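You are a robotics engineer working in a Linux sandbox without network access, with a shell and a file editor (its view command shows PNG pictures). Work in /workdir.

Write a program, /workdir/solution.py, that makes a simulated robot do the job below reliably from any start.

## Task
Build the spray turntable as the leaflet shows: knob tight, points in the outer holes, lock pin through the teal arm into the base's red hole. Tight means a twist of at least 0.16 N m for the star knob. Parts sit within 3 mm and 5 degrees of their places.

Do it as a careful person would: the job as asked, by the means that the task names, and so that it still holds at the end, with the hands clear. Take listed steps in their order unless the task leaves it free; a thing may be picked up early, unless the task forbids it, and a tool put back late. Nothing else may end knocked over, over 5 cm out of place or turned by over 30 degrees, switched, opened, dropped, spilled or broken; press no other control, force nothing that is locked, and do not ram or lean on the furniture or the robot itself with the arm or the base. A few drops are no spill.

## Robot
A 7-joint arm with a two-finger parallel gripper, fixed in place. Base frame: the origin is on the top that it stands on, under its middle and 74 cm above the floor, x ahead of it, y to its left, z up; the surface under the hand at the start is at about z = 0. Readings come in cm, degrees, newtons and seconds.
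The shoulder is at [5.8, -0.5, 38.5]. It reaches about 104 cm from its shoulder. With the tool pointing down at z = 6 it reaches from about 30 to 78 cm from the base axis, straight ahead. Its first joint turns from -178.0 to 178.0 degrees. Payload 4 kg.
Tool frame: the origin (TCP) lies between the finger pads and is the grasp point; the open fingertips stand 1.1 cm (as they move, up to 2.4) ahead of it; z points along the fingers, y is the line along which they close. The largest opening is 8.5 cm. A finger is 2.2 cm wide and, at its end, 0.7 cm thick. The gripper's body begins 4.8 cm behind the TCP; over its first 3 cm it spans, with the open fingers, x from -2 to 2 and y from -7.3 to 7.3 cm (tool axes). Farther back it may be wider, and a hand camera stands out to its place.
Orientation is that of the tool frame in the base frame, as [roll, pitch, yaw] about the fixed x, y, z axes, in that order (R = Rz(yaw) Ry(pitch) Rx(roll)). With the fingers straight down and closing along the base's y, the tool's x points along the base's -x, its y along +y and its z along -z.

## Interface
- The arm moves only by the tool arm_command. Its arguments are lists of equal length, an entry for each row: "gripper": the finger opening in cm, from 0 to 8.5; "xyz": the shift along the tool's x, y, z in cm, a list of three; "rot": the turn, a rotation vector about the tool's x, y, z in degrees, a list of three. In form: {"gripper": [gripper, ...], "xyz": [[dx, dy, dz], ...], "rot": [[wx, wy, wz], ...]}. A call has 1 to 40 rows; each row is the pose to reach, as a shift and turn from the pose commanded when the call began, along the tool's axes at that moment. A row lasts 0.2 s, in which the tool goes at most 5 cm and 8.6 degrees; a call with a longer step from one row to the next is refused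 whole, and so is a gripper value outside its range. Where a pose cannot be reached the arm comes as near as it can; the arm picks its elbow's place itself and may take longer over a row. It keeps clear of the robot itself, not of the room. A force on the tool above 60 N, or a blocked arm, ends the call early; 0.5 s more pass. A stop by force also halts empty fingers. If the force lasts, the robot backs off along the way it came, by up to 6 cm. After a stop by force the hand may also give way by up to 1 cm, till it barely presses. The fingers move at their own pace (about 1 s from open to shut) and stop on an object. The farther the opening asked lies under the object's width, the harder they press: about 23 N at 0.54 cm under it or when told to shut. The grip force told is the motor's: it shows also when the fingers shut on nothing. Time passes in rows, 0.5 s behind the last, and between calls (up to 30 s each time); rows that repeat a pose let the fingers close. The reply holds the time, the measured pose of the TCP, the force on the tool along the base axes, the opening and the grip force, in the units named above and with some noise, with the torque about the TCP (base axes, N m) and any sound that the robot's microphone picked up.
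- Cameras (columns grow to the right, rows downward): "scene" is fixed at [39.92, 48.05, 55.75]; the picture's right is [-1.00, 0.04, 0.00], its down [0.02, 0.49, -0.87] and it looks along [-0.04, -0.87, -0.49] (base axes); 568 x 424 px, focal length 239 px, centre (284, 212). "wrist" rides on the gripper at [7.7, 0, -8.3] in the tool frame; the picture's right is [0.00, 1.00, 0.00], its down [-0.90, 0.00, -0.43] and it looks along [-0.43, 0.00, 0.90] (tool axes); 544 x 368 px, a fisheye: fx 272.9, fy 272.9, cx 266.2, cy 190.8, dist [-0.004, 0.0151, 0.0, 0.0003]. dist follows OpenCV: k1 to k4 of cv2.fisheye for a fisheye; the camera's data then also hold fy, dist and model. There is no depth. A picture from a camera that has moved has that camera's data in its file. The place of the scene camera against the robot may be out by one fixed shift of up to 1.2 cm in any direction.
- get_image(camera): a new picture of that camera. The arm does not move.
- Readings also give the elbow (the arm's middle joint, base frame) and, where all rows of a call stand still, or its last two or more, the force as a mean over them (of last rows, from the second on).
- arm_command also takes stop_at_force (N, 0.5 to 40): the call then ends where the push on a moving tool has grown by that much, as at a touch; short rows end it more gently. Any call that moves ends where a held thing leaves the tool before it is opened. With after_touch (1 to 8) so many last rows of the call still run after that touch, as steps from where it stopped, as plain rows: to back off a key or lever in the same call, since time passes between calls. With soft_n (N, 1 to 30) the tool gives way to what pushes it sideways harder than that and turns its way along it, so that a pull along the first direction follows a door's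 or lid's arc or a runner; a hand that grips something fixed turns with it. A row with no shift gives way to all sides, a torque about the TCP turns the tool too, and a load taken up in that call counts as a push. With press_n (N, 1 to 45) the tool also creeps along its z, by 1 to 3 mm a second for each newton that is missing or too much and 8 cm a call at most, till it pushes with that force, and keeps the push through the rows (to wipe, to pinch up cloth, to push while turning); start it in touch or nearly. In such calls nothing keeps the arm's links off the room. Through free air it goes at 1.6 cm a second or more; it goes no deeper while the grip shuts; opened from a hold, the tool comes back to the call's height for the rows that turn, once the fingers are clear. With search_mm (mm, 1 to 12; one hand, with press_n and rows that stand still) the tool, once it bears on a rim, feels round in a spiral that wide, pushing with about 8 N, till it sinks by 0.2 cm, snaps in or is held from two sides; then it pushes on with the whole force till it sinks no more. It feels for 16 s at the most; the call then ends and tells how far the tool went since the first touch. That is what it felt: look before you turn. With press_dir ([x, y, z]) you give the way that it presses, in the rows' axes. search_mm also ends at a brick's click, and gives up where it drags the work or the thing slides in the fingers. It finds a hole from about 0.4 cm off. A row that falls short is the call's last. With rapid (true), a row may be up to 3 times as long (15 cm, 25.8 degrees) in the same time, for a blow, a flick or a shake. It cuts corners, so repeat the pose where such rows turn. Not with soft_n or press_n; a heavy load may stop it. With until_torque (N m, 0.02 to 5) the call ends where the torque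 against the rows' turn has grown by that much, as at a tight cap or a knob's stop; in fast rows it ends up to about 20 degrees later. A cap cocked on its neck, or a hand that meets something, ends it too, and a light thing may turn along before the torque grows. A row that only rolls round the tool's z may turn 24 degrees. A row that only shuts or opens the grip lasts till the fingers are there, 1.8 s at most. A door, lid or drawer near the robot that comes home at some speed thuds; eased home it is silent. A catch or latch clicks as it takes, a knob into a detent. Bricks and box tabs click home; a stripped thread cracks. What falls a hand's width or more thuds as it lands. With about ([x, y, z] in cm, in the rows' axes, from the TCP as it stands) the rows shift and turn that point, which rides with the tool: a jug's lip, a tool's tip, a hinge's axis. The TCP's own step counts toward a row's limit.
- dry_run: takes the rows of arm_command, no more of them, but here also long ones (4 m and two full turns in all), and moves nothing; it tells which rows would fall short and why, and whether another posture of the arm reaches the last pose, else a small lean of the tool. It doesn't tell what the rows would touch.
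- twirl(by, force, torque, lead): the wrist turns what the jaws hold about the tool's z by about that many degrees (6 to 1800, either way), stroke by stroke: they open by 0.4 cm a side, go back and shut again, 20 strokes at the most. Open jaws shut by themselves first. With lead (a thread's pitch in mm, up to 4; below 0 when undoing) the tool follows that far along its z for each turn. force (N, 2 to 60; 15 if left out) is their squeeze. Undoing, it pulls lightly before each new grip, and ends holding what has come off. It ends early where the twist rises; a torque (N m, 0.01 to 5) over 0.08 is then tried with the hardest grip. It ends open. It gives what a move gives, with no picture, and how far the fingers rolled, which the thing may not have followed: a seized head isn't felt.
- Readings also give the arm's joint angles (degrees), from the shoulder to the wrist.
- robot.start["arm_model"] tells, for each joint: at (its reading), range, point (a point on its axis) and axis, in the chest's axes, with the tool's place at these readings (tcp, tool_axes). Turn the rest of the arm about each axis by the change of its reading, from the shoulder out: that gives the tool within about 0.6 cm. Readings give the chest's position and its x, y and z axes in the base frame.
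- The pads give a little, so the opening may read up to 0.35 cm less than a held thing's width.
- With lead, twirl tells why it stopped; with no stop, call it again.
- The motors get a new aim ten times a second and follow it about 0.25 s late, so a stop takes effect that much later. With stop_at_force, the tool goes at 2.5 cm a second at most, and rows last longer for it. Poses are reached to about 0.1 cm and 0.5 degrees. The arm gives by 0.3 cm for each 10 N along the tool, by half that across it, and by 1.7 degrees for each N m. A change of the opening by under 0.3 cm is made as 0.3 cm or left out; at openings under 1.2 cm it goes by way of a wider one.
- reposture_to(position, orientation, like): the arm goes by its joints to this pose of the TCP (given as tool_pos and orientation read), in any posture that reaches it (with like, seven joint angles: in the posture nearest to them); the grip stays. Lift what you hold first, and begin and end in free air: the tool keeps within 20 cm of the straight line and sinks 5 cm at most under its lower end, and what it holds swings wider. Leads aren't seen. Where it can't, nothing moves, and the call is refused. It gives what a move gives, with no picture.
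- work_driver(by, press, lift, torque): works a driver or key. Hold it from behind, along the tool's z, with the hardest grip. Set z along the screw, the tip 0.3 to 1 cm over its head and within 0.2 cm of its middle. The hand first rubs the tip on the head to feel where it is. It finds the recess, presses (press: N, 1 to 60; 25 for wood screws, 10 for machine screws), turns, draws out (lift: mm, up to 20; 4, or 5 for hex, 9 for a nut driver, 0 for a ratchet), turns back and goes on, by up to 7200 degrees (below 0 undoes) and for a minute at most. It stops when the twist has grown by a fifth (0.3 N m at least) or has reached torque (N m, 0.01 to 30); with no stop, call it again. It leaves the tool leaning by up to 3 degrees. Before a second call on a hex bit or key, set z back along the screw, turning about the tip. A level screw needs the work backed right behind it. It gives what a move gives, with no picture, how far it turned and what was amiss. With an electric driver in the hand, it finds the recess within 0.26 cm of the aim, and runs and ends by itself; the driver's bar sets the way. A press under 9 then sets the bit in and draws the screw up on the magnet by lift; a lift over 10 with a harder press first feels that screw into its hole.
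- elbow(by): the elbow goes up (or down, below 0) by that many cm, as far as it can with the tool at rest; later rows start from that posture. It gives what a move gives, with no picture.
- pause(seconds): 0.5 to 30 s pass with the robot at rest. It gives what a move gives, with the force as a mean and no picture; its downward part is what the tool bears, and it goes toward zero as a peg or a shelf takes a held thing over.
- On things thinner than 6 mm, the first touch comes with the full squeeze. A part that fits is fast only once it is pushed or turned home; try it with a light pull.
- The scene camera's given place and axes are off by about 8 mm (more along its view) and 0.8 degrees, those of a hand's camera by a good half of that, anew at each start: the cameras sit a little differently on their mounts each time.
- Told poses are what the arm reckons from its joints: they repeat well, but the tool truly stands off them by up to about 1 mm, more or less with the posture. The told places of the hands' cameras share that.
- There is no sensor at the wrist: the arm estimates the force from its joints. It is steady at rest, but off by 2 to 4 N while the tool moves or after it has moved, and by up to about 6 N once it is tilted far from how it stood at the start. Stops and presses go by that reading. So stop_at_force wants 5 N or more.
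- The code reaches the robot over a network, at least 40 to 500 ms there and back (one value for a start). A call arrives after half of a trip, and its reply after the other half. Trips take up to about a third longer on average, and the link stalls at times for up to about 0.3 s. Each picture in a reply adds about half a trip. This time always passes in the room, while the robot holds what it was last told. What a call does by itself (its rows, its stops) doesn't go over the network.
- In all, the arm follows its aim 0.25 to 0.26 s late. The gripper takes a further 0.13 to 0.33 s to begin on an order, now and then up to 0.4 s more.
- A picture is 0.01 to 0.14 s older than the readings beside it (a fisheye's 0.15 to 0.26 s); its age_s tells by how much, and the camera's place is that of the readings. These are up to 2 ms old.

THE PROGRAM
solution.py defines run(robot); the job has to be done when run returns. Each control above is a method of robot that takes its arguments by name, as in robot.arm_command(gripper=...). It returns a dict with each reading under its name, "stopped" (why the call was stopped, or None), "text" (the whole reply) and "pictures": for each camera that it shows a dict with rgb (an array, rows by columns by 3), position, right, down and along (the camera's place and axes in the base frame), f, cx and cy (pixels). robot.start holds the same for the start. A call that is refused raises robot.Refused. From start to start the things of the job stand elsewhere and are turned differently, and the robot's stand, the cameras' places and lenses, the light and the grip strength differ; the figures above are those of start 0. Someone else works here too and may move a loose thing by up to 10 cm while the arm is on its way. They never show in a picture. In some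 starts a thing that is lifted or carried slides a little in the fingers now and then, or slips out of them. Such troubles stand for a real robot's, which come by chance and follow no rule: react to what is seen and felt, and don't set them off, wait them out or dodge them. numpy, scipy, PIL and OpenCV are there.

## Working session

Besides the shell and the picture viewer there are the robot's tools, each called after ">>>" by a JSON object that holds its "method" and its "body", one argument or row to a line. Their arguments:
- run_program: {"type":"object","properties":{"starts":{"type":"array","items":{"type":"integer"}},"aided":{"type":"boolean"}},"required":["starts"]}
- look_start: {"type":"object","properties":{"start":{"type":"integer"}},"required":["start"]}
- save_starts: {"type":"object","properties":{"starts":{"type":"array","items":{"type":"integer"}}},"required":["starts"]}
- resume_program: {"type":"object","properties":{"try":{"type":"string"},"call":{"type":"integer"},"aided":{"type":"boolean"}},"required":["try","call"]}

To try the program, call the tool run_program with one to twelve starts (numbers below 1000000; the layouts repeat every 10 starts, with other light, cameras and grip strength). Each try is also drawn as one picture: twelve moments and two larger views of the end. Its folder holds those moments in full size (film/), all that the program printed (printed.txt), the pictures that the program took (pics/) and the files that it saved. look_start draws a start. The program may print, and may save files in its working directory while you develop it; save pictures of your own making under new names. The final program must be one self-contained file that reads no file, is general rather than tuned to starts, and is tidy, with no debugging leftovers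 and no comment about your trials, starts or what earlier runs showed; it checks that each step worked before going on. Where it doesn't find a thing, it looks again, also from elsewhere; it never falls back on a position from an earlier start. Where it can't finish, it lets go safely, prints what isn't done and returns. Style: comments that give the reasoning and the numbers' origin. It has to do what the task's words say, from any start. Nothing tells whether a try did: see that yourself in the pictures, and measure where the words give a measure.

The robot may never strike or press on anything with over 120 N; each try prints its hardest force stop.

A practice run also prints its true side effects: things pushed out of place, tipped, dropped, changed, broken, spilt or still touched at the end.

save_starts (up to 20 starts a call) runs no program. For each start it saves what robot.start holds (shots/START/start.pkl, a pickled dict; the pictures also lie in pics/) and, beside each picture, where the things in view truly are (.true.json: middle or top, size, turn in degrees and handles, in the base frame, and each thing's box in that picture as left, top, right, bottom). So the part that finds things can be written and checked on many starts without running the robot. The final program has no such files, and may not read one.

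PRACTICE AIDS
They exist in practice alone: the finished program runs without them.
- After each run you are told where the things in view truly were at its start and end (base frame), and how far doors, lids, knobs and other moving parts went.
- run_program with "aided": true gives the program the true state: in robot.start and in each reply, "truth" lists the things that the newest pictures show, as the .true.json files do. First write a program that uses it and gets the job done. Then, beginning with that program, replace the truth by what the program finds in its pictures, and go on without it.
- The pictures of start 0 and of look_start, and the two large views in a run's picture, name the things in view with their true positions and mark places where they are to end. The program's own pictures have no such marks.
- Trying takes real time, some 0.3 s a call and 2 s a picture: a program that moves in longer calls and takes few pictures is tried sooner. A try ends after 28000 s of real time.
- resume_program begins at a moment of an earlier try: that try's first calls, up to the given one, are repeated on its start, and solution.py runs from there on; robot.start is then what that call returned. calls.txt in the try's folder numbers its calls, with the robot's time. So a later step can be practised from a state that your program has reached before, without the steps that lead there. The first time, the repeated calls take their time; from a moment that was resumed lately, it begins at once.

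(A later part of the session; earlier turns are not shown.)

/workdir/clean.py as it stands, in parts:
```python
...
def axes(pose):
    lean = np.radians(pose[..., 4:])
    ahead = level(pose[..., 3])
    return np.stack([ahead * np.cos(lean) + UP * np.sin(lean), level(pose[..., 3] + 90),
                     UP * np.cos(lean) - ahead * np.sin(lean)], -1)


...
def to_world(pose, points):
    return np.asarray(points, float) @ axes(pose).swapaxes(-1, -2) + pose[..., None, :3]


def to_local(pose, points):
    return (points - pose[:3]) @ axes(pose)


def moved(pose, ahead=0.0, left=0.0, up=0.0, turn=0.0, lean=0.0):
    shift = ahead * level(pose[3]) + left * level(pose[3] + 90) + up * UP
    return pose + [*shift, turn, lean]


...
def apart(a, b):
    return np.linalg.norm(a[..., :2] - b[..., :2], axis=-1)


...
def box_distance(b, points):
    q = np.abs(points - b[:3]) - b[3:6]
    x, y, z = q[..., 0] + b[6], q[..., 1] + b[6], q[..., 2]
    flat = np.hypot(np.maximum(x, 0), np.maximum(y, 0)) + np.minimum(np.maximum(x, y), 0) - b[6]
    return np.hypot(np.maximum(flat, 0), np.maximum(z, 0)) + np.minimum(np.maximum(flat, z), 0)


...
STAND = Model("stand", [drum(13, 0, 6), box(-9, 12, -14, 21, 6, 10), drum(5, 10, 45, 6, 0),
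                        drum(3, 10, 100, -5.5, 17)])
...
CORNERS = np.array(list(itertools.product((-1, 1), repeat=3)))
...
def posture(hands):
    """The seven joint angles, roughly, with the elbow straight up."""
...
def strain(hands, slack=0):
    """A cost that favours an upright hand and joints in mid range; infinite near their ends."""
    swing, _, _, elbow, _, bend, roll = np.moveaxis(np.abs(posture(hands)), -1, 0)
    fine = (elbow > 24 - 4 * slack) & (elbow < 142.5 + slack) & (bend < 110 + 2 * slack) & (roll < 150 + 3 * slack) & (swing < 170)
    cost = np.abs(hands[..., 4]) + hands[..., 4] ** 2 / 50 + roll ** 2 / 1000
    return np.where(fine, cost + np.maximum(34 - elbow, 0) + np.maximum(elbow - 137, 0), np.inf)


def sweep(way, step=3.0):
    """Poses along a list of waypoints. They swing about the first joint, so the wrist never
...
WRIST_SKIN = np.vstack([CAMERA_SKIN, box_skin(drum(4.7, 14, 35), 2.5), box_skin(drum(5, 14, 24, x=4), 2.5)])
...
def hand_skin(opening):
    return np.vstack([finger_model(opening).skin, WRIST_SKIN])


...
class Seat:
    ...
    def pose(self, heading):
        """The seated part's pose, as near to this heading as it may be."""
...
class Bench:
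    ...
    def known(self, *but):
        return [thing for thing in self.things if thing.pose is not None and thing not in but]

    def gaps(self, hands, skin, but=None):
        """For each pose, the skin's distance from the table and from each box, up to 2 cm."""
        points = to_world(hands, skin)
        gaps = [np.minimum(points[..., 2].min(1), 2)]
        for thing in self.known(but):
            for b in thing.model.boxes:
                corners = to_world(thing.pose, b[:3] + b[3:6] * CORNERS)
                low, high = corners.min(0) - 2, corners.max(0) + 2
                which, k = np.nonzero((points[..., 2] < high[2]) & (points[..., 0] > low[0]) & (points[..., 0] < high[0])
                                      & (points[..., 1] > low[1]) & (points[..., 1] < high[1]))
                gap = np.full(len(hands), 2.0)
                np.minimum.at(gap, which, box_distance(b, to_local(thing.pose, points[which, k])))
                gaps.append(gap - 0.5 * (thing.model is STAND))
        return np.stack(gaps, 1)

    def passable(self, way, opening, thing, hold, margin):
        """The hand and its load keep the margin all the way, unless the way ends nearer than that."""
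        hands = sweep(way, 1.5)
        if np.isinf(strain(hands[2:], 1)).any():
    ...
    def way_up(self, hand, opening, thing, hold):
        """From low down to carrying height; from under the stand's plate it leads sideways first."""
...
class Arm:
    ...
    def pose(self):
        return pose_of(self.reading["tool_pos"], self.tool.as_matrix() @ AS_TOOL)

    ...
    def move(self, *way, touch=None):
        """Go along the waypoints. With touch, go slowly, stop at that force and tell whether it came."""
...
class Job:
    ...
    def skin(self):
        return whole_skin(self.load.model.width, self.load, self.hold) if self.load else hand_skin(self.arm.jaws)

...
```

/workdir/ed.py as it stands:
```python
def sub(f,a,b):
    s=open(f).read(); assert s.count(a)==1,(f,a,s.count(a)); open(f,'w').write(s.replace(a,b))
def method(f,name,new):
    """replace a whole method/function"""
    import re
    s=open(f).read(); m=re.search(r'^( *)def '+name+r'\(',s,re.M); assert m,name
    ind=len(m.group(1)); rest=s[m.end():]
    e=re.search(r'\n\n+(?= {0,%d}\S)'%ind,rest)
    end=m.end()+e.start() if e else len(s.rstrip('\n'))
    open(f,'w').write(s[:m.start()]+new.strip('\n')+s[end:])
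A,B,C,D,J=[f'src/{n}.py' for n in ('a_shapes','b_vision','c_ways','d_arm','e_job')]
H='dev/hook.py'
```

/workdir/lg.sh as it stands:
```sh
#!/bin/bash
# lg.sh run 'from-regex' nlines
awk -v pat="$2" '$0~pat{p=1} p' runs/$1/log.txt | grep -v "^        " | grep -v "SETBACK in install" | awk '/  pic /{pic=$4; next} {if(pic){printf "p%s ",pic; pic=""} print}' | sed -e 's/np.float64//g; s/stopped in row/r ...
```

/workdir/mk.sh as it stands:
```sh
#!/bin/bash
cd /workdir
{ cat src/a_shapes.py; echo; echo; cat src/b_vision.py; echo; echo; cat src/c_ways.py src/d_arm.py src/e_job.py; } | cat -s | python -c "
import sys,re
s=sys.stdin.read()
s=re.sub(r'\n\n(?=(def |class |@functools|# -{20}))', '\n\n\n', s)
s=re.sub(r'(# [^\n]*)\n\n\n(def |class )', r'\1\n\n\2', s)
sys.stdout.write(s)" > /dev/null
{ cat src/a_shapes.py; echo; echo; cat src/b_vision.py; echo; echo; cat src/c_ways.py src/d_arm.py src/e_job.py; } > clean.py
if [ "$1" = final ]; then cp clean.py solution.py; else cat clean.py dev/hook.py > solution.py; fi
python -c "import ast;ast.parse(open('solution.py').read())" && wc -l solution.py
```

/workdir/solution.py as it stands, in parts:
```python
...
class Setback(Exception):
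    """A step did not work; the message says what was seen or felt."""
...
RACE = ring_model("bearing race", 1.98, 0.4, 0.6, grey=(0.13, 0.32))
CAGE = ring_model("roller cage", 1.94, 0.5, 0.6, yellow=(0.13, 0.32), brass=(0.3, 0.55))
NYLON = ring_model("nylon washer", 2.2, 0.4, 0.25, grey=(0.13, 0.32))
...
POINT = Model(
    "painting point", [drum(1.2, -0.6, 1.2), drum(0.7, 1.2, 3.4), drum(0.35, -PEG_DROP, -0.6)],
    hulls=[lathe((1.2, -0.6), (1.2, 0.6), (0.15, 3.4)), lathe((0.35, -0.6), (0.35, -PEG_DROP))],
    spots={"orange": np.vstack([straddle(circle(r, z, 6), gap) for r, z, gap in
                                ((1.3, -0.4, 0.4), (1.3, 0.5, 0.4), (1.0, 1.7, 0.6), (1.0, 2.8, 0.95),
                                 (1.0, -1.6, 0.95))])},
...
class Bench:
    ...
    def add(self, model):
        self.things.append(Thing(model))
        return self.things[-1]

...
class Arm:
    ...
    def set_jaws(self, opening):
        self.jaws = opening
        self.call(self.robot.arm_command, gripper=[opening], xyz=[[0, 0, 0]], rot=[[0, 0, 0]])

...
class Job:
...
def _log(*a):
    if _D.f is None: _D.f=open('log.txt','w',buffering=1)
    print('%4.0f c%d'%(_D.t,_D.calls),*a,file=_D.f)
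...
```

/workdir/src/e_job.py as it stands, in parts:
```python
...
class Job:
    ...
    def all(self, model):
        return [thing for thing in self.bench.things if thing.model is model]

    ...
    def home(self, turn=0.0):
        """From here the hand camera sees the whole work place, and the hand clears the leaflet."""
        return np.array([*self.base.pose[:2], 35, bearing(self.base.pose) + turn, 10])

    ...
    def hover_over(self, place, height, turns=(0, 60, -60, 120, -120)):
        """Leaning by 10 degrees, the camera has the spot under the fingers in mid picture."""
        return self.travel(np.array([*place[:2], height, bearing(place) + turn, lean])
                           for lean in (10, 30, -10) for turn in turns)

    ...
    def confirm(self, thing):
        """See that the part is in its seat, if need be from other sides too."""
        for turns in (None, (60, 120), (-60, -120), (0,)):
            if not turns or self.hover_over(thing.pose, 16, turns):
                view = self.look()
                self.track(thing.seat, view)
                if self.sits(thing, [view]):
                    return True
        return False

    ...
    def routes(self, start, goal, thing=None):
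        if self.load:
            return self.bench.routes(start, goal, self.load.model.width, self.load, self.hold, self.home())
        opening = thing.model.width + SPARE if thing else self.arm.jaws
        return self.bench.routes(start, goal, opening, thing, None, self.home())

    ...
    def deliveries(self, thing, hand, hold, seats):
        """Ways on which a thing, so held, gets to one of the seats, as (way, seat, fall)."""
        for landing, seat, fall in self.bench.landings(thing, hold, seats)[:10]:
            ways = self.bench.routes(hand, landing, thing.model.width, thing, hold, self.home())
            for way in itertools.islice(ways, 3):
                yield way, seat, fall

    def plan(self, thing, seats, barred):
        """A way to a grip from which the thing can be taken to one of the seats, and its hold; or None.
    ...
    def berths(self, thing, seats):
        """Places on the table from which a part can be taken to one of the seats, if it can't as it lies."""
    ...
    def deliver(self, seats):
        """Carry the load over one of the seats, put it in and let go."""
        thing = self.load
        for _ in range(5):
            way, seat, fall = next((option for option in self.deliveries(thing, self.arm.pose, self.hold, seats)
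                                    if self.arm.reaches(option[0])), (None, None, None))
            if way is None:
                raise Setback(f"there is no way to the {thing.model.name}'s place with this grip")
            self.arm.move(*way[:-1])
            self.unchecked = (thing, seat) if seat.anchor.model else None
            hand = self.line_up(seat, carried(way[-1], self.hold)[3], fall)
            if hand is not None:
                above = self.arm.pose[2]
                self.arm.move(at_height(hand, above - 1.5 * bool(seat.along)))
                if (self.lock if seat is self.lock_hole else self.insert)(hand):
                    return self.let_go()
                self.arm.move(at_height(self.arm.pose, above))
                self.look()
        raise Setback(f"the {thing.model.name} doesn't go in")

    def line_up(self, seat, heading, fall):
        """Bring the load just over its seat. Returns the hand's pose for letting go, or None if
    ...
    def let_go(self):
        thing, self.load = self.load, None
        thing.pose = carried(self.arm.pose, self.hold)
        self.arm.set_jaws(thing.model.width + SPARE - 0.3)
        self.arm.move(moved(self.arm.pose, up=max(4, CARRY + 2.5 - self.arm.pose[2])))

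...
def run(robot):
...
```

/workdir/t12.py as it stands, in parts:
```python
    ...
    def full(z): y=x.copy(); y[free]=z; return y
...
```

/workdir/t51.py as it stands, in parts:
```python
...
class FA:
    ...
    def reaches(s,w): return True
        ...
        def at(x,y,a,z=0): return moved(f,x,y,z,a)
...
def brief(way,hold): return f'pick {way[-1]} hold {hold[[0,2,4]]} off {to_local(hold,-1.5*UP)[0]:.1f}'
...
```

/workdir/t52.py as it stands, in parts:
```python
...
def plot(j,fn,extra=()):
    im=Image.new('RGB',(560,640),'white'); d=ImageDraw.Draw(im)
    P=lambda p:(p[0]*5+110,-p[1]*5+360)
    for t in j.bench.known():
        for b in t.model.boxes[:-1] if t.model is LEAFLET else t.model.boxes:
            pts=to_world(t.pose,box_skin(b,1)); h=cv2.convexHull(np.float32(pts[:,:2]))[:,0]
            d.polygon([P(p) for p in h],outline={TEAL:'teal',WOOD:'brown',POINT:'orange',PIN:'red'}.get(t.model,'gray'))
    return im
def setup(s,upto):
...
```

View /workdir/v/plan.png

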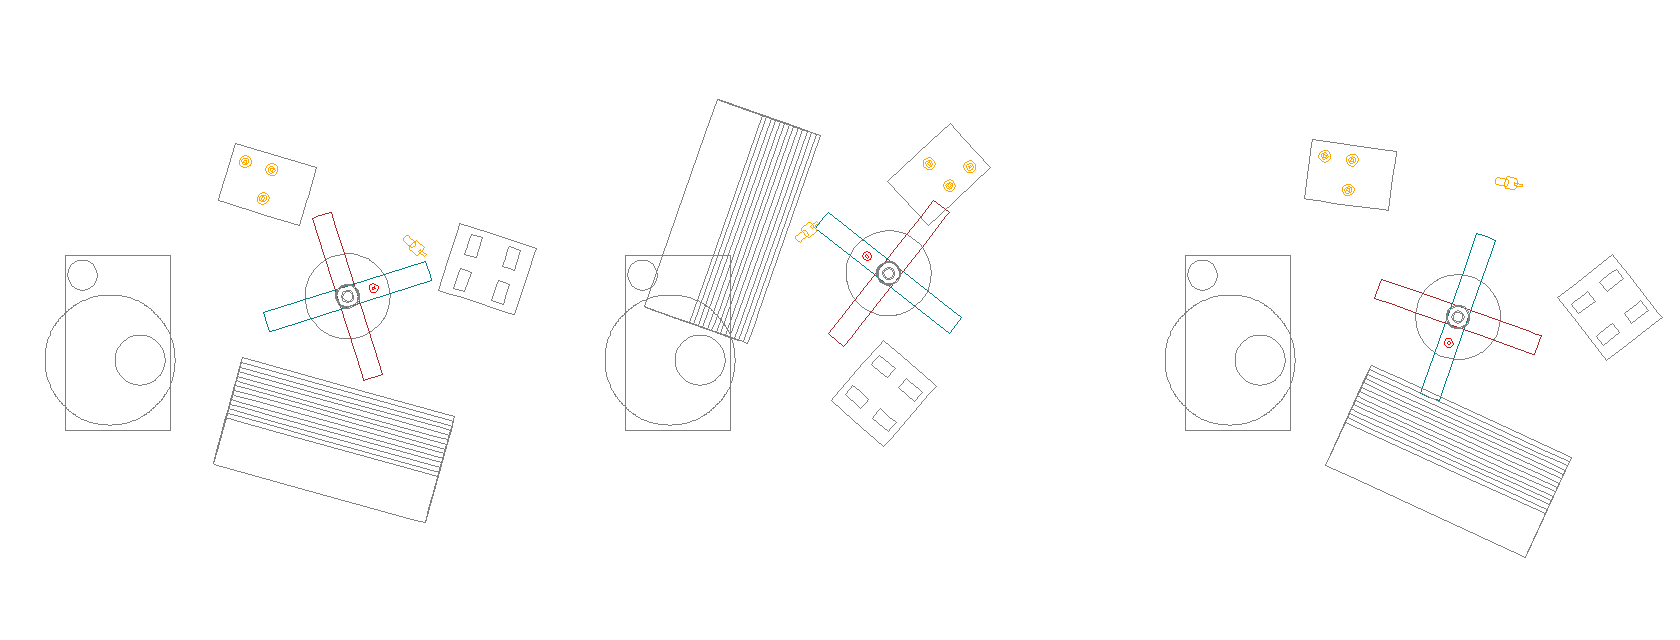

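```bash
cd /workdir && cat > t53.py <<'E'
exec(open('t52.py').read().split("\nif __name__")[0])
import cProfile,pstats
for s in (11,14):
    j,f=setup(s,'painting point 1'); model,seats=f.args
    t=min([t for t in j.all(model) if not t.seat],key=lambda t:apart(t.pose,j.base.pose)-abs(t.pose[4]))
    way,hold=j.plan(t,seats,set()); w2,seat,fall=next(j.deliveries(t,way[-1],hold,seats))
    print(brief(way,hold),w2[-1],posture(w2[-1]),fall)
    t.seat=seat; t.pose=seat.pose(0); j.arm.pose=moved(w2[-1],up=6); j.arm.jaws=3.4
    print(posture(j.arm.pose),strain(j.arm.pose,1),j.bench.way_up(j.arm.pose,3.7,None,None),len(list(j.routes(j.arm.pose,j.home()))))
    for h in sweep([j.arm.pose,j.home()]): print(h,posture(h),strain(h,1),j.bench.gaps(h[None],hand_skin(3.4)).min())
j,f=setup(12,'painting point 1'); model,seats=f.args
t=min([t for t in j.all(model) if not t.seat],key=lambda t:apart(t.pose,j.base.pose)-abs(t.pose[4]))
cProfile.run('j.berths(t,seats)','/tmp/p'); pstats.Stats('/tmp/p').sort_stats('cumtime').print_stats(16)
E
timeout 500 python t53.py | cut -c1-170
```

```text
pick [ 60.5  23.1   2.9 497.8 -40. ] hold [  0.   -2.1 -71. ] off -0.6 [41.  26.5  8.3 15.  71. ] [ 70.3  86.7   0.  137.5   0.  -84.6 -55.3] 0.75
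[ 70.3  77.1   0.  144.6   0.  -82.1 -55.3] inf [array([41. , 26.5, 14.3, 15. , 71. ]), array([41. , 26.5, 14.3, 15. , 71. ])] 0
[41.  26.5 14.3 15.  71. ] [ 70.3  77.1   0.  144.6   0.  -82.1 -55.3] inf 1.5
[42.  25.1 16.6 15.2 64.2] [ 62.9  66.2   0.  149.9   0.  -79.4 -47.7] inf 1.5
[42.9 23.6 18.9 15.5 57.4] [ 54.9  52.3   0.  151.9   0.  -68.6 -39.4] inf 1.5
[43.7 22.2 21.2 15.7 50.7] [ 46.9  37.2   0.  150.    0.  -50.5 -31.2] inf 1.5
[44.5 20.6 23.5 15.9 43.9] [ 39.5  24.7   0.  145.    0.  -29.9 -23.6] inf 1.5
[45.2 19.1 25.8 16.1 37.1] [ 33.2  16.4   0.  138.    0.  -10.  -17. ] 65.98726943438938 1.5
[45.9 17.5 28.1 16.4 30.3] [ 27.8  12.2   0.  130.    0.    8.1 -11.5] 48.86670893521981 1.5
[46.5 16.  30.4 16.6 23.6] [ 23.4  10.8   0.  121.2   0.   24.6  -6.9] 34.699857117500606 1.5
[47.  14.4 32.7 16.8 16.8] [ 19.9  11.5   0.  112.1   0.   39.6  -3.1] 22.417211615271015 1.5
[47.5 12.7 35.  17.  10. ] [ 17.   13.6   0.  102.7   0.   53.7   0. ] 12.0 1.5
pick [ 55.3  35.5   2.8 529.2 -40. ] hold [  0.   -1.9 -71. ] off -0.4 [48.8 22.3  8.3 15.  71. ] [  45.2   85.9    0.   136.7    0.  -104.   -30.2] 0.75
[  45.2   76.4    0.   143.7    0.  -101.4  -30.2] inf [array([48.8, 22.3, 14.3, 15. , 71. ]), array([48.8, 22.3, 14.3, 15. , 71. ])] 0
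[48.8 22.3 14.3 15.  71. ] [  45.2   76.4    0.   143.7    0.  -101.4  -30.2] inf 1.5
[48.7 20.6 16.6 14.7 64.2] [ 40.7  65.1   0.  148.5   0.  -91.4 -26. ] inf 1.5
[48.5 19.  18.9 14.4 57.4] [ 36.   51.4   0.  150.3   0.  -75.1 -21.6] inf 1.5
[48.2 17.4 21.2 14.1 50.7] [ 31.3  37.    0.  148.6   0.  -54.  -17.2] inf 1.5
[47.9 15.8 23.5 13.8 43.9] [ 27.   24.9   0.  144.2   0.  -31.8 -13.2] inf 1.5
[47.6 14.3 25.8 13.5 37.1] [ 23.1  16.5   0.  138.1   0.  -11.1  -9.6] 65.81180980678411 1.5
[47.2 12.8 28.1 13.2 30.3] [ 19.7  11.5   0.  131.    0.    7.4  -6.5] 48.77793062592964 1.5
[46.7 11.4 30.4 12.9 23.6] [ 16.8   9.2   0.  123.3   0.   23.9  -3.9] 34.66816093354342 1.5
[46.2 10.  32.7 12.5 16.8] [ 14.3   8.9   0.  115.5   0.   38.9  -1.8] 22.410771768159368 1.5
[45.6  8.6 35.  12.2 10. ] [ 12.2   9.9   0.  107.5   0.   52.6   0. ] 12.0 1.5
Sat Dec 26 22:37:44 2026    /tmp/p

         15134921 function calls (15134909 primitive calls) in 47.357 seconds

   Ordered by: cumulative time
   List reduced from 135 to 16 due to restriction <16>

   ncalls  tottime  percall  cumtime  percall filename:lineno(function)
        1    0.000    0.000   47.357   47.357 {built-in method builtins.exec}
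        1    0.000    0.000   47.357   47.357 <string>:1(<module>)
        1    0.001    0.001   47.357   47.357 <string>:1379(berths)
       96    0.026    0.000   46.761    0.487 <string>:1355(plan)
     1230   13.154    0.011   39.165    0.032 <string>:807(gaps)
      166    0.190    0.001   37.799    0.228 <string>:895(landings)
      263    0.020    0.000   33.009    0.126 <string>:885(tightness)
    57828   10.420    0.000   10.420    0.000 <string>:104(box_distance)
       15    0.002    0.000    8.128    0.542 <string>:1348(deliveries)
   310606    2.633    0.000    7.858    0.000 <string>:40(axes)
   153480    3.091    0.000    6.989    0.000 <string>:56(to_local)
    57828    6.290    0.000    6.290    0.000 {method 'nonzero' of 'numpy.ndarray' objects}
       54    0.001    0.000    6.025    0.112 <string>:845(routes)
     1026    0.016    0.000    5.952    0.006 <string>:822(passable)
```

```bash
cd /workdir && cat > e3.py <<'E'
from ed import *
method(C,'gaps','''
    def gaps(self, hands, skin, but=None):
        """For each pose, the skin's distance from the table and from each box, up to 2 cm."""
        points = to_world(hands, skin)
        lowest, highest = points.min(1), points.max(1)
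        gaps = [np.minimum(lowest[:, 2], 2)]
        for thing in self.known(but):
            boxes = np.array(thing.model.boxes)
            corners = to_world(thing.pose, boxes[:, None, :3] + boxes[:, None, 3:6] * CORNERS)
            for b, low, high in zip(boxes, corners.min(1) - 2, corners.max(1) + 2):
                gap = np.full(len(hands), 2.0)
                near = np.flatnonzero(((highest > low) & (lowest < high)).all(1))
                if len(near):
                    which, k = np.nonzero(((points[near] > low) & (points[near] < high)).all(2))
                    np.minimum.at(gap, near[which], box_distance(b, to_local(thing.pose, points[near[which], k])))
                gaps.append(gap - 0.5 * (thing.model is STAND))
        return np.stack(gaps, 1)
''')
sub(J,'''                    return self.let_go()
''','''                    self.let_go()
                    # A hand that leans steeply may only get out the way that it came.
                    if not any(self.routes(self.arm.pose, self.home())):
                        self.arm.move(*way[-2:0:-1])
                    return
''')
sub(J,'''            if not turns or self.hover_over(thing.pose, 16, turns):
''','''            if self.hover_over(thing.pose, 16, turns) if turns else apart(self.arm.pose, thing.pose) < 12:
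''')
E
python e3.py && ./mk.sh && sed -i 's/j.arm.pose=moved(w2\[-1\],up=6)/j.arm.pose=moved(w2[-1],up=4); j.arm.pose=j.arm.pose if any(j.routes(j.arm.pose,j.home())) else w2[1]/' t51.py && timeout 200 python t53.py | tail -22 | cut -c1-150
```

```text
1722 solution.py
   Ordered by: cumulative time
   List reduced from 141 to 16 due to restriction <16>

   ncalls  tottime  percall  cumtime  percall filename:lineno(function)
        1    0.000    0.000   70.518   70.518 {built-in method builtins.exec}
        1    0.000    0.000   70.517   70.517 <string>:1(<module>)
        1    0.001    0.001   70.517   70.517 <string>:1381(berths)
       96    0.028    0.000   70.251    0.732 <string>:1357(plan)
     1230   20.370    0.017   61.900    0.050 <string>:807(gaps)
      166    0.193    0.001   56.533    0.341 <string>:897(landings)
      263    0.049    0.000   54.569    0.207 <string>:887(tightness)
   139222   24.060    0.000   24.060    0.000 {method 'reduce' of 'numpy.ufunc' objects}
    88139    0.048    0.000   19.896    0.000 {method 'all' of 'numpy.ndarray' objects}
       15    0.002    0.000   11.466    0.764 <string>:1350(deliveries)
       54    0.001    0.000    7.690    0.142 <string>:847(routes)
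       54    0.004    0.000    7.625    0.141 <string>:837(way_up)
     1026    0.027    0.000    7.606    0.007 <string>:824(passable)
    60/48    0.000    0.000    7.573    0.158 {built-in method builtins.next}
    30311    7.555    0.000    7.555    0.000 <string>:104(box_distance)
```

```bash
cd /workdir && cat > e3.py <<'E'
from ed import *
method(C,'gaps','''
    def gaps(self, hands, skin, but=None):
        """For each pose, the skin's distance from the table and from each box, up to 2 cm."""
        points = axes(hands) @ skin.T + hands[:, :3, None]
        lowest, highest = points.min(2), points.max(2)
        gaps = [np.minimum(lowest[:, 2], 2)]
        for thing in self.known(but):
            boxes = np.array(thing.model.boxes)
            corners = to_world(thing.pose, boxes[:, None, :3] + boxes[:, None, 3:6] * CORNERS)
            for b, low, high in zip(boxes, corners.min(1) - 2, corners.max(1) + 2):
                gap = np.full(len(hands), 2.0)
                near = np.flatnonzero(((highest > low) & (lowest < high)).all(1))
                if len(near):
                    x, y, z = points[near].swapaxes(0, 1)
                    which, k = np.nonzero((z < high[2]) & (x > low[0]) & (x < high[0]) & (y > low[1]) & (y < high[1]))
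                    np.minimum.at(gap, near[which], box_distance(b, to_local(thing.pose, points[near[which], :, k])))
                gaps.append(gap - 0.5 * (thing.model is STAND))
        return np.stack(gaps, 1)
''')
E
python e3.py && ./mk.sh && timeout 200 python t53.py | tail -22 | cut -c1-150; python -c "
exec(open('clean.py').read()); print(len(hand_skin(2.4)),len(WRIST_SKIN))"
```

```text
1723 solution.py
   Ordered by: cumulative time
   List reduced from 141 to 16 due to restriction <16>

   ncalls  tottime  percall  cumtime  percall filename:lineno(function)
        1    0.000    0.000   42.381   42.381 {built-in method builtins.exec}
        1    0.000    0.000   42.381   42.381 <string>:1(<module>)
        1    0.001    0.001   42.381   42.381 <string>:1382(berths)
       96    0.028    0.000   42.109    0.439 <string>:1358(plan)
      166    0.205    0.001   35.581    0.214 <string>:898(landings)
     1230   10.670    0.009   33.372    0.027 <string>:807(gaps)
      263    0.054    0.000   29.297    0.111 <string>:888(tightness)
    30311   11.186    0.000   11.186    0.000 <string>:104(box_distance)
   125963    3.562    0.000    7.203    0.000 <string>:56(to_local)
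   244947    2.321    0.000    6.935    0.000 <string>:40(axes)
       15    0.002    0.000    6.422    0.428 <string>:1351(deliveries)
   726420    2.221    0.000    5.281    0.000 <string>:35(level)
       54    0.001    0.000    4.423    0.082 <string>:848(routes)
       54    0.004    0.000    4.373    0.081 <string>:838(way_up)
     1026    0.024    0.000    4.337    0.004 <string>:825(passable)
    60/48    0.000    0.000    4.311    0.090 {built-in method builtins.next}


708 310
```

```bash
cd /workdir && (timeout 3000 python t51.py 18 60 > o2.txt 2>&1 &) ; sleep 1; echo
```

```text
(no output)
```

>>> {"method": "run_program", "body": {
  "starts": [51],
  "aided": true
}}

```text
start 51: the program ran to its end; ended at 921 s after 509 calls; force stops 0; side effects: none; picture: runs/017_start51/film.png
truly, at the start (base frame, cm): turntable base middle [35.0, 30.0, 4.1], turned 147.0 degrees; bearing race middle [66.2, 47.7, 1.8], turned -169.0 degrees; roller cage middle [67.6, 40.6, 1.9], turned -169.0 degrees; bearing race middle [58.4, 46.2, 1.8], turned -169.0 degrees; lower cross arm middle [67.6, 27.1, 0.9], turned 171.0 degrees; upper cross arm middle [5.0, 26.5, 0.9], turned -180.0 degrees; nylon washer middle [59.7, 39.1, 1.8], turned -169.0 degrees; lock pin middle [-1.8, 34.8, 4.4], turned 173.0 degrees; painting point middle [17.6, 42.9, 2.8], turned 73.0 degrees; painting point middle [9.2, 33.6, 3.7], turned 173.0 degrees; painting point middle [4.4, 40.1, 3.7], turned 173.0 degrees; painting point middle [3.7, 34.2, 3.7], turned 173.0 degrees; star knob middle [-1.1, 40.8, 3.8], turned 173.0 degrees; point block middle [4.1, 37.2, 1.2], turned 173.0 degrees; bearing board middle [63.0, 43.4, 0.8], turned -169.0 degrees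; leaflet middle [41.4, 2.3, 13.3], turned 172.0 degrees
truly, at the end (base frame, cm): turntable base middle [35.0, 30.0, 4.1], turned 147.0 degrees; lower cross arm middle [35.0, 30.0, 5.4], turned 147.0 degrees; upper cross arm middle [35.0, 30.0, 5.4], turned 57.0 degrees; nylon washer middle [35.1, 30.0, 6.5], turned 132.0 degrees; lock pin middle [30.4, 33.0, 4.5], turned 175.0 degrees; painting point middle [47.6, 22.0, 7.5], turned -2.0 degrees; painting point middle [43.1, 42.7, 7.5], turned 99.0 degrees; painting point middle [27.0, 17.4, 7.5], turned 128.0 degrees; painting point middle [22.4, 38.1, 7.5], turned 144.0 degrees; star knob middle [35.0, 30.0, 8.2], turned 91.0 degrees; leaflet middle [41.4, 2.3, 13.3], turned 172.0 degrees
teal arm: stopped in row 5: the held thing left the tool; the commanded pose is now the measured one
  the teal arm has left the fingers
The turntable is built.
real 1277
```

```bash
cd /workdir && ./lg.sh 017_start51 'upper bearing race elbow' 75 200 | grep -v -e " elbow {" -e " dry "; cut -c1-200 o2.txt | grep -v "^  painting"
```

```text
 133 c75 persist =================== upper bearing race elbow 5 
 133 c77 plan teal arm hand [ 63.56 27.81 2.46 350.77 0. ] hold [ 4. 0. -1.56 0. -0. ] n6 
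 133 c79 plan teal arm hand [ 63.56 27.81 2.46 350.77 0. ] hold [ 4. 0. -1.56 0. -0. ] n6 
p19 141 c82 spot teal arm 0.04 [ 67.54 27.14 0.9 350.71 -0. ] err[-0.06 0.04 0. ] a-0.3 tilt0 
p20 143 c84 spot teal arm 0.03 [ 67.57 27.13 0.9 350.72 -0. ] err[-0.03 0.03 0. ] a-0.3 tilt0 
 148 c86 arm_c {'stop_at_force': 10} [63.64, 27.76, 2.43] F [-0.3, 0.7, 1.2] o 5.37 [ 31 70 12 59 -14 52 -27] 
 150 c87 pick [ 3.98 -0. -1.55 -0. -0. ] o3.99 
 152 c89 arm_c {} [63.71, 27.78, 11.21] F [1.0, -0.4, 1.7] o 2.37 [ 31 62 12 60 -13 59 -27] ['row 5: the held thing left the tool; the commanded pose is now the measured one']
p23 177 c104 take_stock mount [ 0.31 -0.09 0.58 -0.3 -0.08 0.02]
 177 c106 plan teal arm hand [ 63.54 27.83 2.46 349.23 -0. ] hold [ 4. 0. -1.56 0. -0. ] n6 
 177 c108 plan teal arm hand [ 63.54 27.83 2.46 349.23 -0. ] hold [ 4. 0. -1.56 0. -0. ] n6 
p24 193 c111 spot teal arm 0.04 [ 67.5 27.04 0.9 349.14 -0. ] err[-0.1 0.04 0. ] a0.1 tilt0 
p25 196 c113 spot teal arm 0.02 [ 67.52 27.03 0.9 349.18 -0. ] err[-0.08 0.03 0. ] a0.2 tilt0 
 200 c115 arm_c {'stop_at_force': 10} [63.57, 27.74, 2.49] F [-0.5, -2.0, -0.5] o 5.31 [ 27 70 4 59 -4 51 -34] 
 202 c116 pick [ 3.99 0. -1.62 -0. -0. ] o3.99 
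p26 209 c120 measure_hold s0.95 [ 4.03 0.01 -1.66 0.11 -0.36] [ 35.01 30.01 10.29 -32.37 -0.09] err[ 0.01 0.01 -0.01] a0.6 tilt0 
 209 c120 track [ 34.98 30.02 -0. 147.3 -0. ] err[-0.02 0.02 -0. ] a0.3 tilt0 
p27 211 c122 measure_hold s0.95 [ 4.03 0.01 -1.66 0.1 -0.38] [ 34.88 30.03 9.71 -32.87 -0.21] err[-0.02 0.03 0.01] a0.1 tilt0 
 211 c122 track [ 34.98 30.03 -0. 147.3 -0. ] err[-0.02 0.03 -0. ] a0.3 tilt0 
 216 c124 arm_c {'stop_at_force': 7} [31.6, 32.22, 7.01] F [-0.1, 0.0, -1.0] o 3.99 [ 57 46 7 114 -15 21 -70] 
 216 c124 insert True [ 0.02 0.01 -0.02 -359.7 -0.18] hand [ 31.58 32.21 7.03 327.2 0.38] 
p28 219 c127 track [ 34.95 30.02 -0. 147.3 -0. ] err[-0.05 0.02 -0. ] a0.3 tilt0 
 219 c127 sits teal arm True share 0.99 [0. 0.05 0.01 0.25 0. ] 
 219 c127 confirm teal arm True [ 34.95 30.08 5.4 147.55 0. ] err[-0.05 -0.02 0. ] a0.6 tilt0 
 219 c127 persist =================== teal arm elbow 3 (9s)
 219 c136 plan wooden arm hand [ 14.03 26.5 2.73 180.08 15. ] hold [ 6.42 0. -3.62 0. -15. ] n6 
 219 c138 plan wooden arm hand [ 13.99 23.04 2.72 0.08 -10. ] hold [-6.67 0. -3.02 0. 10. ] n6 
 219 c146 plan wooden arm hand [15.38 24.51 2.46 0.08 -5. ] hold [-6.86 0. -2.17 0. 5. ] n6 
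 219 c163 plan wooden arm hand [ 14.08 27.09 2.87 12.08 -30. ] hold [-5.61 0. -5.51 0. 30. ] n6 
 219 c174 plan wooden arm hand [ 12.87 26.25 2.92 12.08 -10. ] hold [-6.67 0. -3.23 0. 10. ] n6 
layout 18 [25.5 36. ]
   NOPARK painting point 1 [ 19.8  50.8   1.3 220.7 111. ] [array([ 23.7,  51.5,   1.3, 220.7, 111. ]), array([ 22.8,  53.4,   1.3, 220.7, 111. ])]
   FAIL painting point 1 [ 19.8  50.8   1.3 220.7 111. ] 178.7s
layout 19 [38.8 25. ]
   NOPARK painting point 1 [ 43.   37.3   1.3 291.  111. ] [array([ 40.8,  42.9,   1.3, 291. , 111. ]), array([ 40.8,  42.9,   1.3, 279. , 111. ])]
   FAIL painting point 1 [ 43.   37.3   1.3 291.  111. ] 528.5s
layout 20 [29.4 35.9]
   PARK painting point 1 [ 15.4  34.6   1.3 565.  111. ] -> [ 14.5  36.4   1.3 565.  111. ] pick [ 15.8  34.8   3.3 565.   25. ] hold [-0.5 -1.9 86. ] off 0.5 6 34.4s
layout 21 [ 45.1 -17.4]
   PARK painting point 1 [ 36.8 -26.9   1.3 383.8 111. ] -> [ 36.8 -26.9   1.3 347.8 111. ] pick [ 36.4 -27.1   3.3 383.8  25. ] hold [-0.5 -1.9 86. ] off 0.5 6 38.4s
layout 22 [41. 24.]
layout 23 [26.4 38.2]
layout 24 [48.8  5.2]
layout 25 [37.6 24.4]
   FAIL star knob [ 50.1  36.1   4.6 -70.8   0. ] 0.0s
   PARK painting point 1 [ 39.8  10.8   1.3 563.9 111. ] -> [ 37.8  11.    1.3 563.9 111. ] pick [ 39.9  10.8   3.3 743.9 -15. ] hold [  0.3  -1.9 -96. ] off -0.4 6 30.5s
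layout 26 [41.9 23.8]
layout 27 [40.2 27.1]
layout 28 [47.2 18.4]
   PARK wooden arm [ 12.6  18.6   0.9 -47.9   0. ] -> [ 13.9  22.4   0.9 -47.9   0. ] pick [  3.9  28.3   2.7 -47.9  10. ] hold [ 12.6  -4.1 -10. ] off -12.8 6 2.2s
  wooden arm         pick [  9.1  27.7   2.7 -47.9  10. ] hold [  6.7  -3.  -10. ] off -6.8 place [ 42.5  13.    7.2 409.   10. ] fall 0.00 2.3s
layout 29 [25.4 36.4]
   PARK painting point 1 [ 11.9  40.    1.3 500.1 111. ] -> [ 13.4  38.7   1.3 464.1 111. ] pick [ 12.1  39.8   3.3 500.1  10. ] hold [  0.   -1.9 101. ] off 0.4 6 28.0s
layout 30 [43.7 17.6]
   NOPARK painting point 1 [ 55.4 -11.3   1.3 232.  111. ] [array([ 55.4, -11.3,   1.3, 220. , 111. ]), array([ 55.4, -11.3,   1.3, 208. , 111. ])]
   FAIL painting point 1 [ 55.4 -11.3   1.3 232.  111. ] 4.0s
layout 31 [48.3  0.1]
   NOPARK wooden arm [ 18.8   7.4   0.9 -37.    0. ] [array([ 18. ,   9.2,   0.9, -37. ,   0. ]), array([ 20.6,   8.2,   0.9, -37. ,   0. ])]
   FAIL wooden arm [ 18.8   7.4   0.9 -37.    0. ] 3.6s
```

```bash
cd /workdir && ./lg.sh 017_start51 'teal arm elbow' 175 200 | grep -v -e " elbow {" -e " dry " | sed -n 7,42p
```

```text
 219 c188 plan wooden arm hand [14.27 27.65 2.46 12.08 0. ] hold [-5.5 0. -1.56 0. 0. ] n6 
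 219 c188 berths [array([ 6.89, 26.49, 0.9 , 0.08, 0. ]), array([ 6.9 , 23.03, 0.9 , 0.08, 0. ]), array([ 8.36, 24.5 , 0.9 , 0.08, 0. ]), array([ 6.63, 25.49, 0.9 , 12.08, 0. ]), array([ 5.9 , 24.76, 
 219 c220 plan wooden arm hand [ 14.03 26.5 2.73 180.08 15. ] hold [ 8.36 0. -4.13 0. -15. ] n6 
p29 282 c226 spot wooden arm 0.04 [ 4.91 26.53 0.9 180.1 0. ] err[-0.09 0.03 -0. ] a0.1 tilt0 
p30 285 c228 spot wooden arm 0.05 [ 4.94 26.5 0.9 180.09 -0. ] err[-0.06 -0. 0. ] a0.1 tilt0 
 289 c230 arm_c {'stop_at_force': 10} [14.1, 26.51, 2.74] F [-0.3, 0.7, -0.2] o 5.37 [ 49 54 -13 132 -33 4 156] 
 292 c231 pick [ 8.4 0. -4.12 0. -14.7 ] o3.99 
p31 294 c234 measure_hold s1.00 [ 8.36 -0. -4.13 0.03 -14.88] [ 6.92 26.55 1.03 -179.92 -0.27] err[-0.08 0.05 0.03] a0.1 tilt0 
 294 c234 track 
p32 296 c236 measure_hold s1.00 [ 8.36 0. -4.14 0.04 -14.92] [ 6.89 26.51 1.13 -179.91 -0.13] err[-0.01 0.01 0.03] a0.1 tilt0 
 296 c236 track 
 299 c238 arm_c {'stop_at_force': 7} [16.05, 26.49, 2.8] F [-0.3, -2.0, 0.2] o 3.99 [ 48 53 -11 130 -30 7 156] 
 299 c238 insert True [ 0.01 -0.02 0.05 -360.04 -0.02] hand [ 16.04 26.51 2.75 180.04 14.92] 
 303 c242 plan wooden arm hand [ 13.98 26.49 2.55 -179.96 14.98] hold [ 6.42 0. -3.37 0. -15. ] n6 
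 303 c244 plan wooden arm hand [ 13.98 26.49 2.55 -179.96 14.98] hold [ 6.42 0. -3.37 0. -15. ] n6 
p33 307 c246 spot wooden arm 0.05 [ 6.92 26.52 0.9 180.08 -0. ] err[-0.08 0.02 0. ] a0.1 tilt0 
p34 310 c248 spot wooden arm 0.01 [ 6.93 26.52 0.9 180.09 -0. ] err[-0.07 0.02 0. ] a0.1 tilt0 
 314 c250 arm_c {'stop_at_force': 10} [14.01, 26.47, 2.44] F [0.1, -2.2, 1.0] o 5.31 [ 48 55 -14 132 -24 3 148] 
 316 c251 pick [ 6.38 -0. -3.37 0. -15.1 ] o3.99 
p35 329 c257 measure_hold s0.99 [ 6.44 -0.02 -3.41 -0.13 -15.33] [34.9 30.13 10.44 57.58 -0.2 ] err[ 0. 0.03 -0.06] a0.6 tilt0 
 329 c257 track [ 34.96 30.08 5.4 147.55 -0. ] err[-0.04 -0.02 -0. ] a0.6 tilt0 
p36 331 c259 measure_hold s0.97 [ 6.44 -0.02 -3.4 -0.13 -15.32] [34.91 30.15 9.68 57.6 -0.21] err[-0.09 0.05 -0.02] a0.6 tilt0 
 331 c259 track [ 34.95 30.1 5.4 147.58 0. ] err[-0.05 -0. -0. ] a0.6 tilt0 
 337 c261 arm_c {'stop_at_force': 7} [31.16, 23.99, 7.0] F [0.5, -0.8, 0.1] o 3.99 [ 39 45 0 140 15 -20 4] 
 337 c261 insert True [ 0.02 -0.11 0.02 -359.97 0.08] hand [ 31.14 24.1 6.98 417.7 15.32] 
p37 340 c264 track [ 34.89 30.04 5.4 147.62 0. ] err[-0.11 0.04 -0. ] a0.6 tilt0 
 340 c264 sits wooden arm True share 1.00 [ 0.02 -0.02 -0.03 -0.03 -0. ] 
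 340 c264 confirm wooden arm True [ 34.89 30.04 5.4 417.62 -0. ] err[-0.11 0.04 -0. ] a-0.4 tilt0 
 340 c264 persist =================== wooden arm elbow 12 (12s)
 340 c266 plan nylon washer hand [ 59.66 39.22 3.54 105. -0. ] hold [ 0. 0. -1.74 0. -0. ] n6 
p38 348 c270 spot nylon washer 0.10 [ 59.66 39.12 1.8 105. -0. ] err[-0.04 0.02 0. ] tilt0 
p39 351 c272 spot nylon washer 0.04 [ 59.7 39.13 1.8 105. 0. ] err[-0. 0.03 0. ] tilt0 
 355 c274 arm_c {'stop_at_force': 10} [59.77, 39.07, 3.49] F [-0.3, -1.0, 1.8] o 5.73 [ 32 73 -11 50 12 58 63] 
 358 c275 pick [ 0.07 0. -1.73 -0. -0.2 ] o4.35 
p40 364 c279 measure_hold s0.81 [ 0.05 0. -1.75 -0. -0.21] [34.92 30. 9.83 45.34 -0.02] err[-0.08 0. -0.07] tilt0 
 364 c279 track [ 34.97 30.01 -0. 147.3 -0. ] err[-0.03 0.01 -0. ] a0.3 tilt0 
```

```bash
cd /workdir && sleep 420; cut -c1-200 o2.txt | grep -v "^  painting" | sed -n '/layout 32/,$p' | grep -B1 -e FAIL -e "PARK wood" -e "PARK teal"| grep -v "^--"; tail -1 o2.txt; cat > t54.py <<'E'
exec(open('t52.py').read().split("\nif __name__")[0])
A=[a.split(':') for a in sys.argv[1:]]
ims=[plot(setup(int(s),{'p':'painting point 1','w':'wooden arm','k':'star knob','t':'teal arm'}[u])[0],0).crop((20,40,560,600)) for s,u in A]
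o=Image.new('RGB',(540*3,560*((len(ims)+2)//3)),'white'); [o.paste(im,(540*(k%3),560*(k//3))) for k,im in enumerate(ims)]; o.save('v/plan.png')
E
python t54.py 18:p 19:p 30:p 25:k 31:w 28:w
```

```text
layout 32 [ 45.  -13.9]
   FAIL painting point 2 [ 44.3  12.2   3.  -17.9   0. ] 36.0s
   FAIL painting point 3 [ 46.2  17.9   3.  -17.9   0. ] 17.9s
   FAIL painting point 4 [ 40.9  19.7   3.  -17.9   0. ] 7.1s
   NOPARK painting point 1 [ 45.5  45.3   1.3 261.5 111. ] [array([ 48.6,  42.8,   1.3, 309.5, 111. ]), array([ 48.6,  42.8,   1.3, 237.5, 111. ])]
   FAIL painting point 1 [ 45.5  45.3   1.3 261.5 111. ] 90.3s
layout 36 [51.1  0.6]
   FAIL star knob [ 39.    9.8   4.6 -66.6   0. ] 0.1s
layout 45 [39.  24.2]
```

View /workdir/v/plan.png

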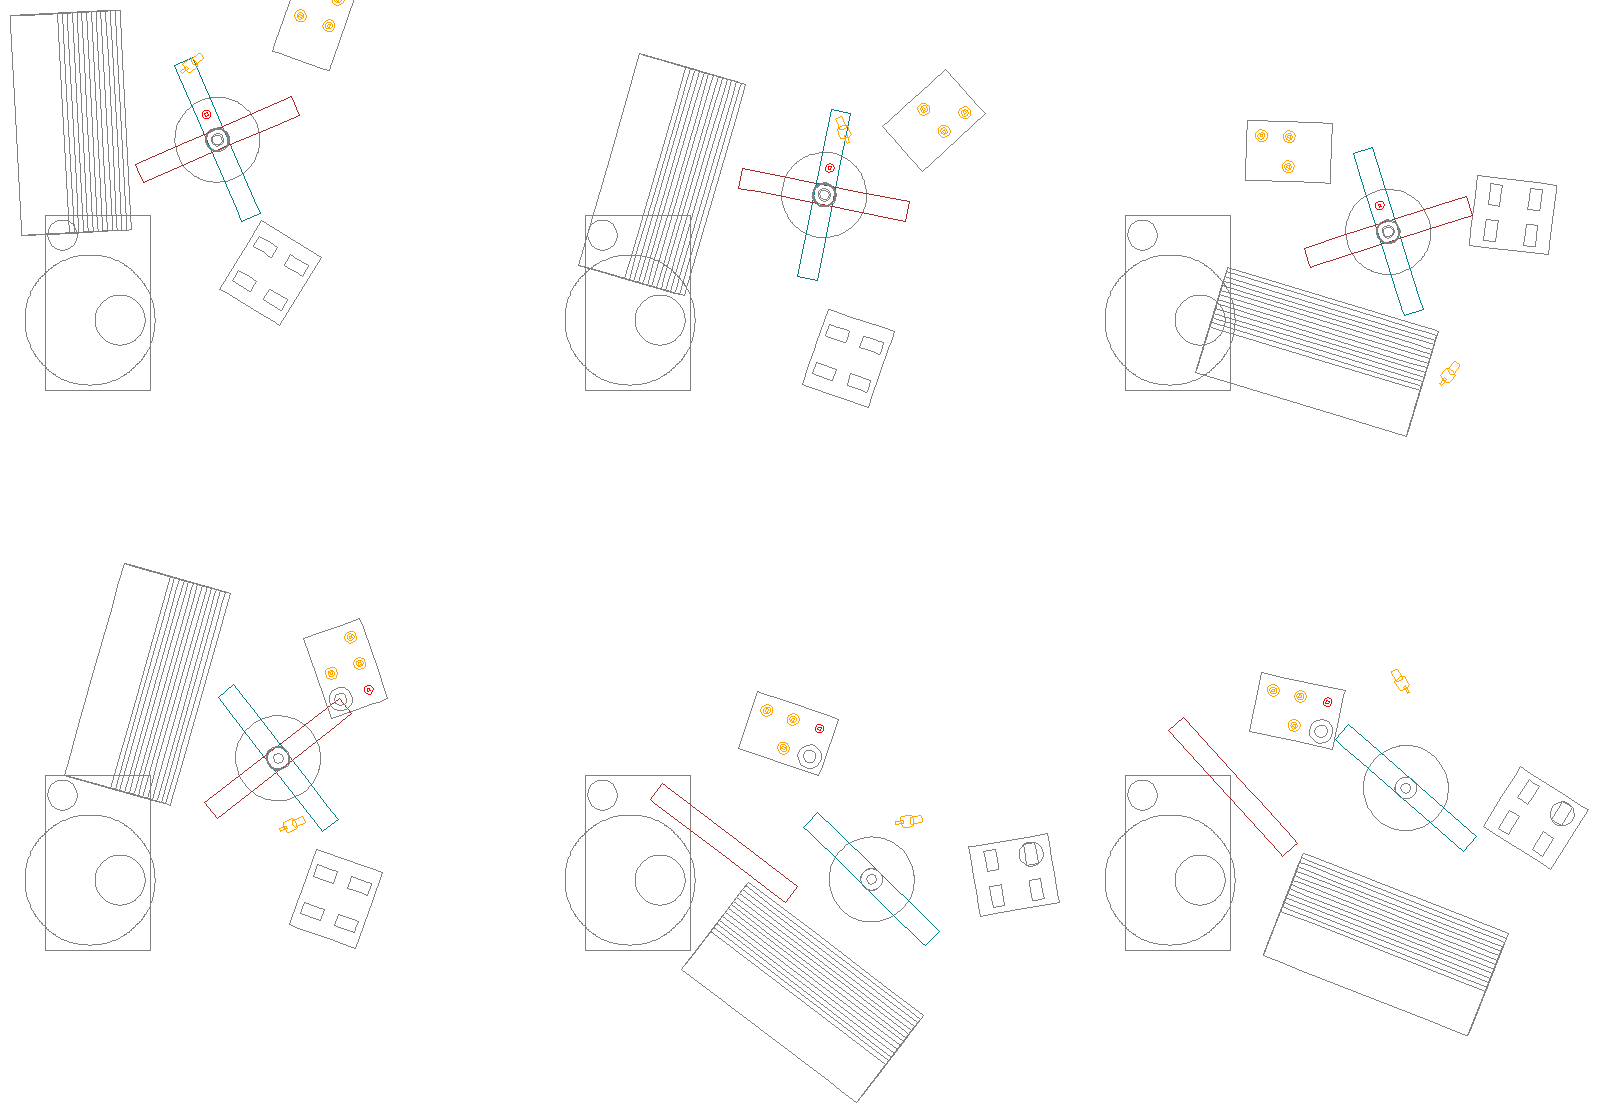

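```bash
cd /workdir && pkill -f t51.py; cat > dev/drop.py <<'E'

# ---- development: let parts fall on the way, to practise the recovery ----
_DROP=(RACE,CAGE,NYLON,POINT)
_deliver=Job.deliver; _fell=set()
def _deliver2(self,seats):
    t=self.load
    if t.model in _DROP and seats[0].anchor.model and id(t) not in _fell and sum(x.model is t.model and id(x) in _fell for x in self.bench.things)<2:
        _fell.add(id(t)); g=np.random.default_rng(int(abs(self.mount[0])*1e6)+len(_fell))
        way=next(o for o in self.deliveries(t,self.arm.pose,self.hold,seats) if self.arm.reaches(o[0]))[0]
        hands=sweep(way[:-1]); k=int(g.choice([1,2,g.integers(3,len(hands)-1),g.integers(3,len(hands)-1)]))
        self.arm.move(*hands[:k+1]); self.arm.jaws=t.model.width+1; self.arm.move(*hands[k+1:k+4]); self.arm.set_jaws(0)
        _log('DROPPED',t.model.name,self.arm.pose); raise Setback('let fall for practice')
    return _deliver(self,seats)
Job.deliver=_deliver2
E
./mk.sh && cat dev/drop.py >> solution.py
```

```text
1723 solution.py
```

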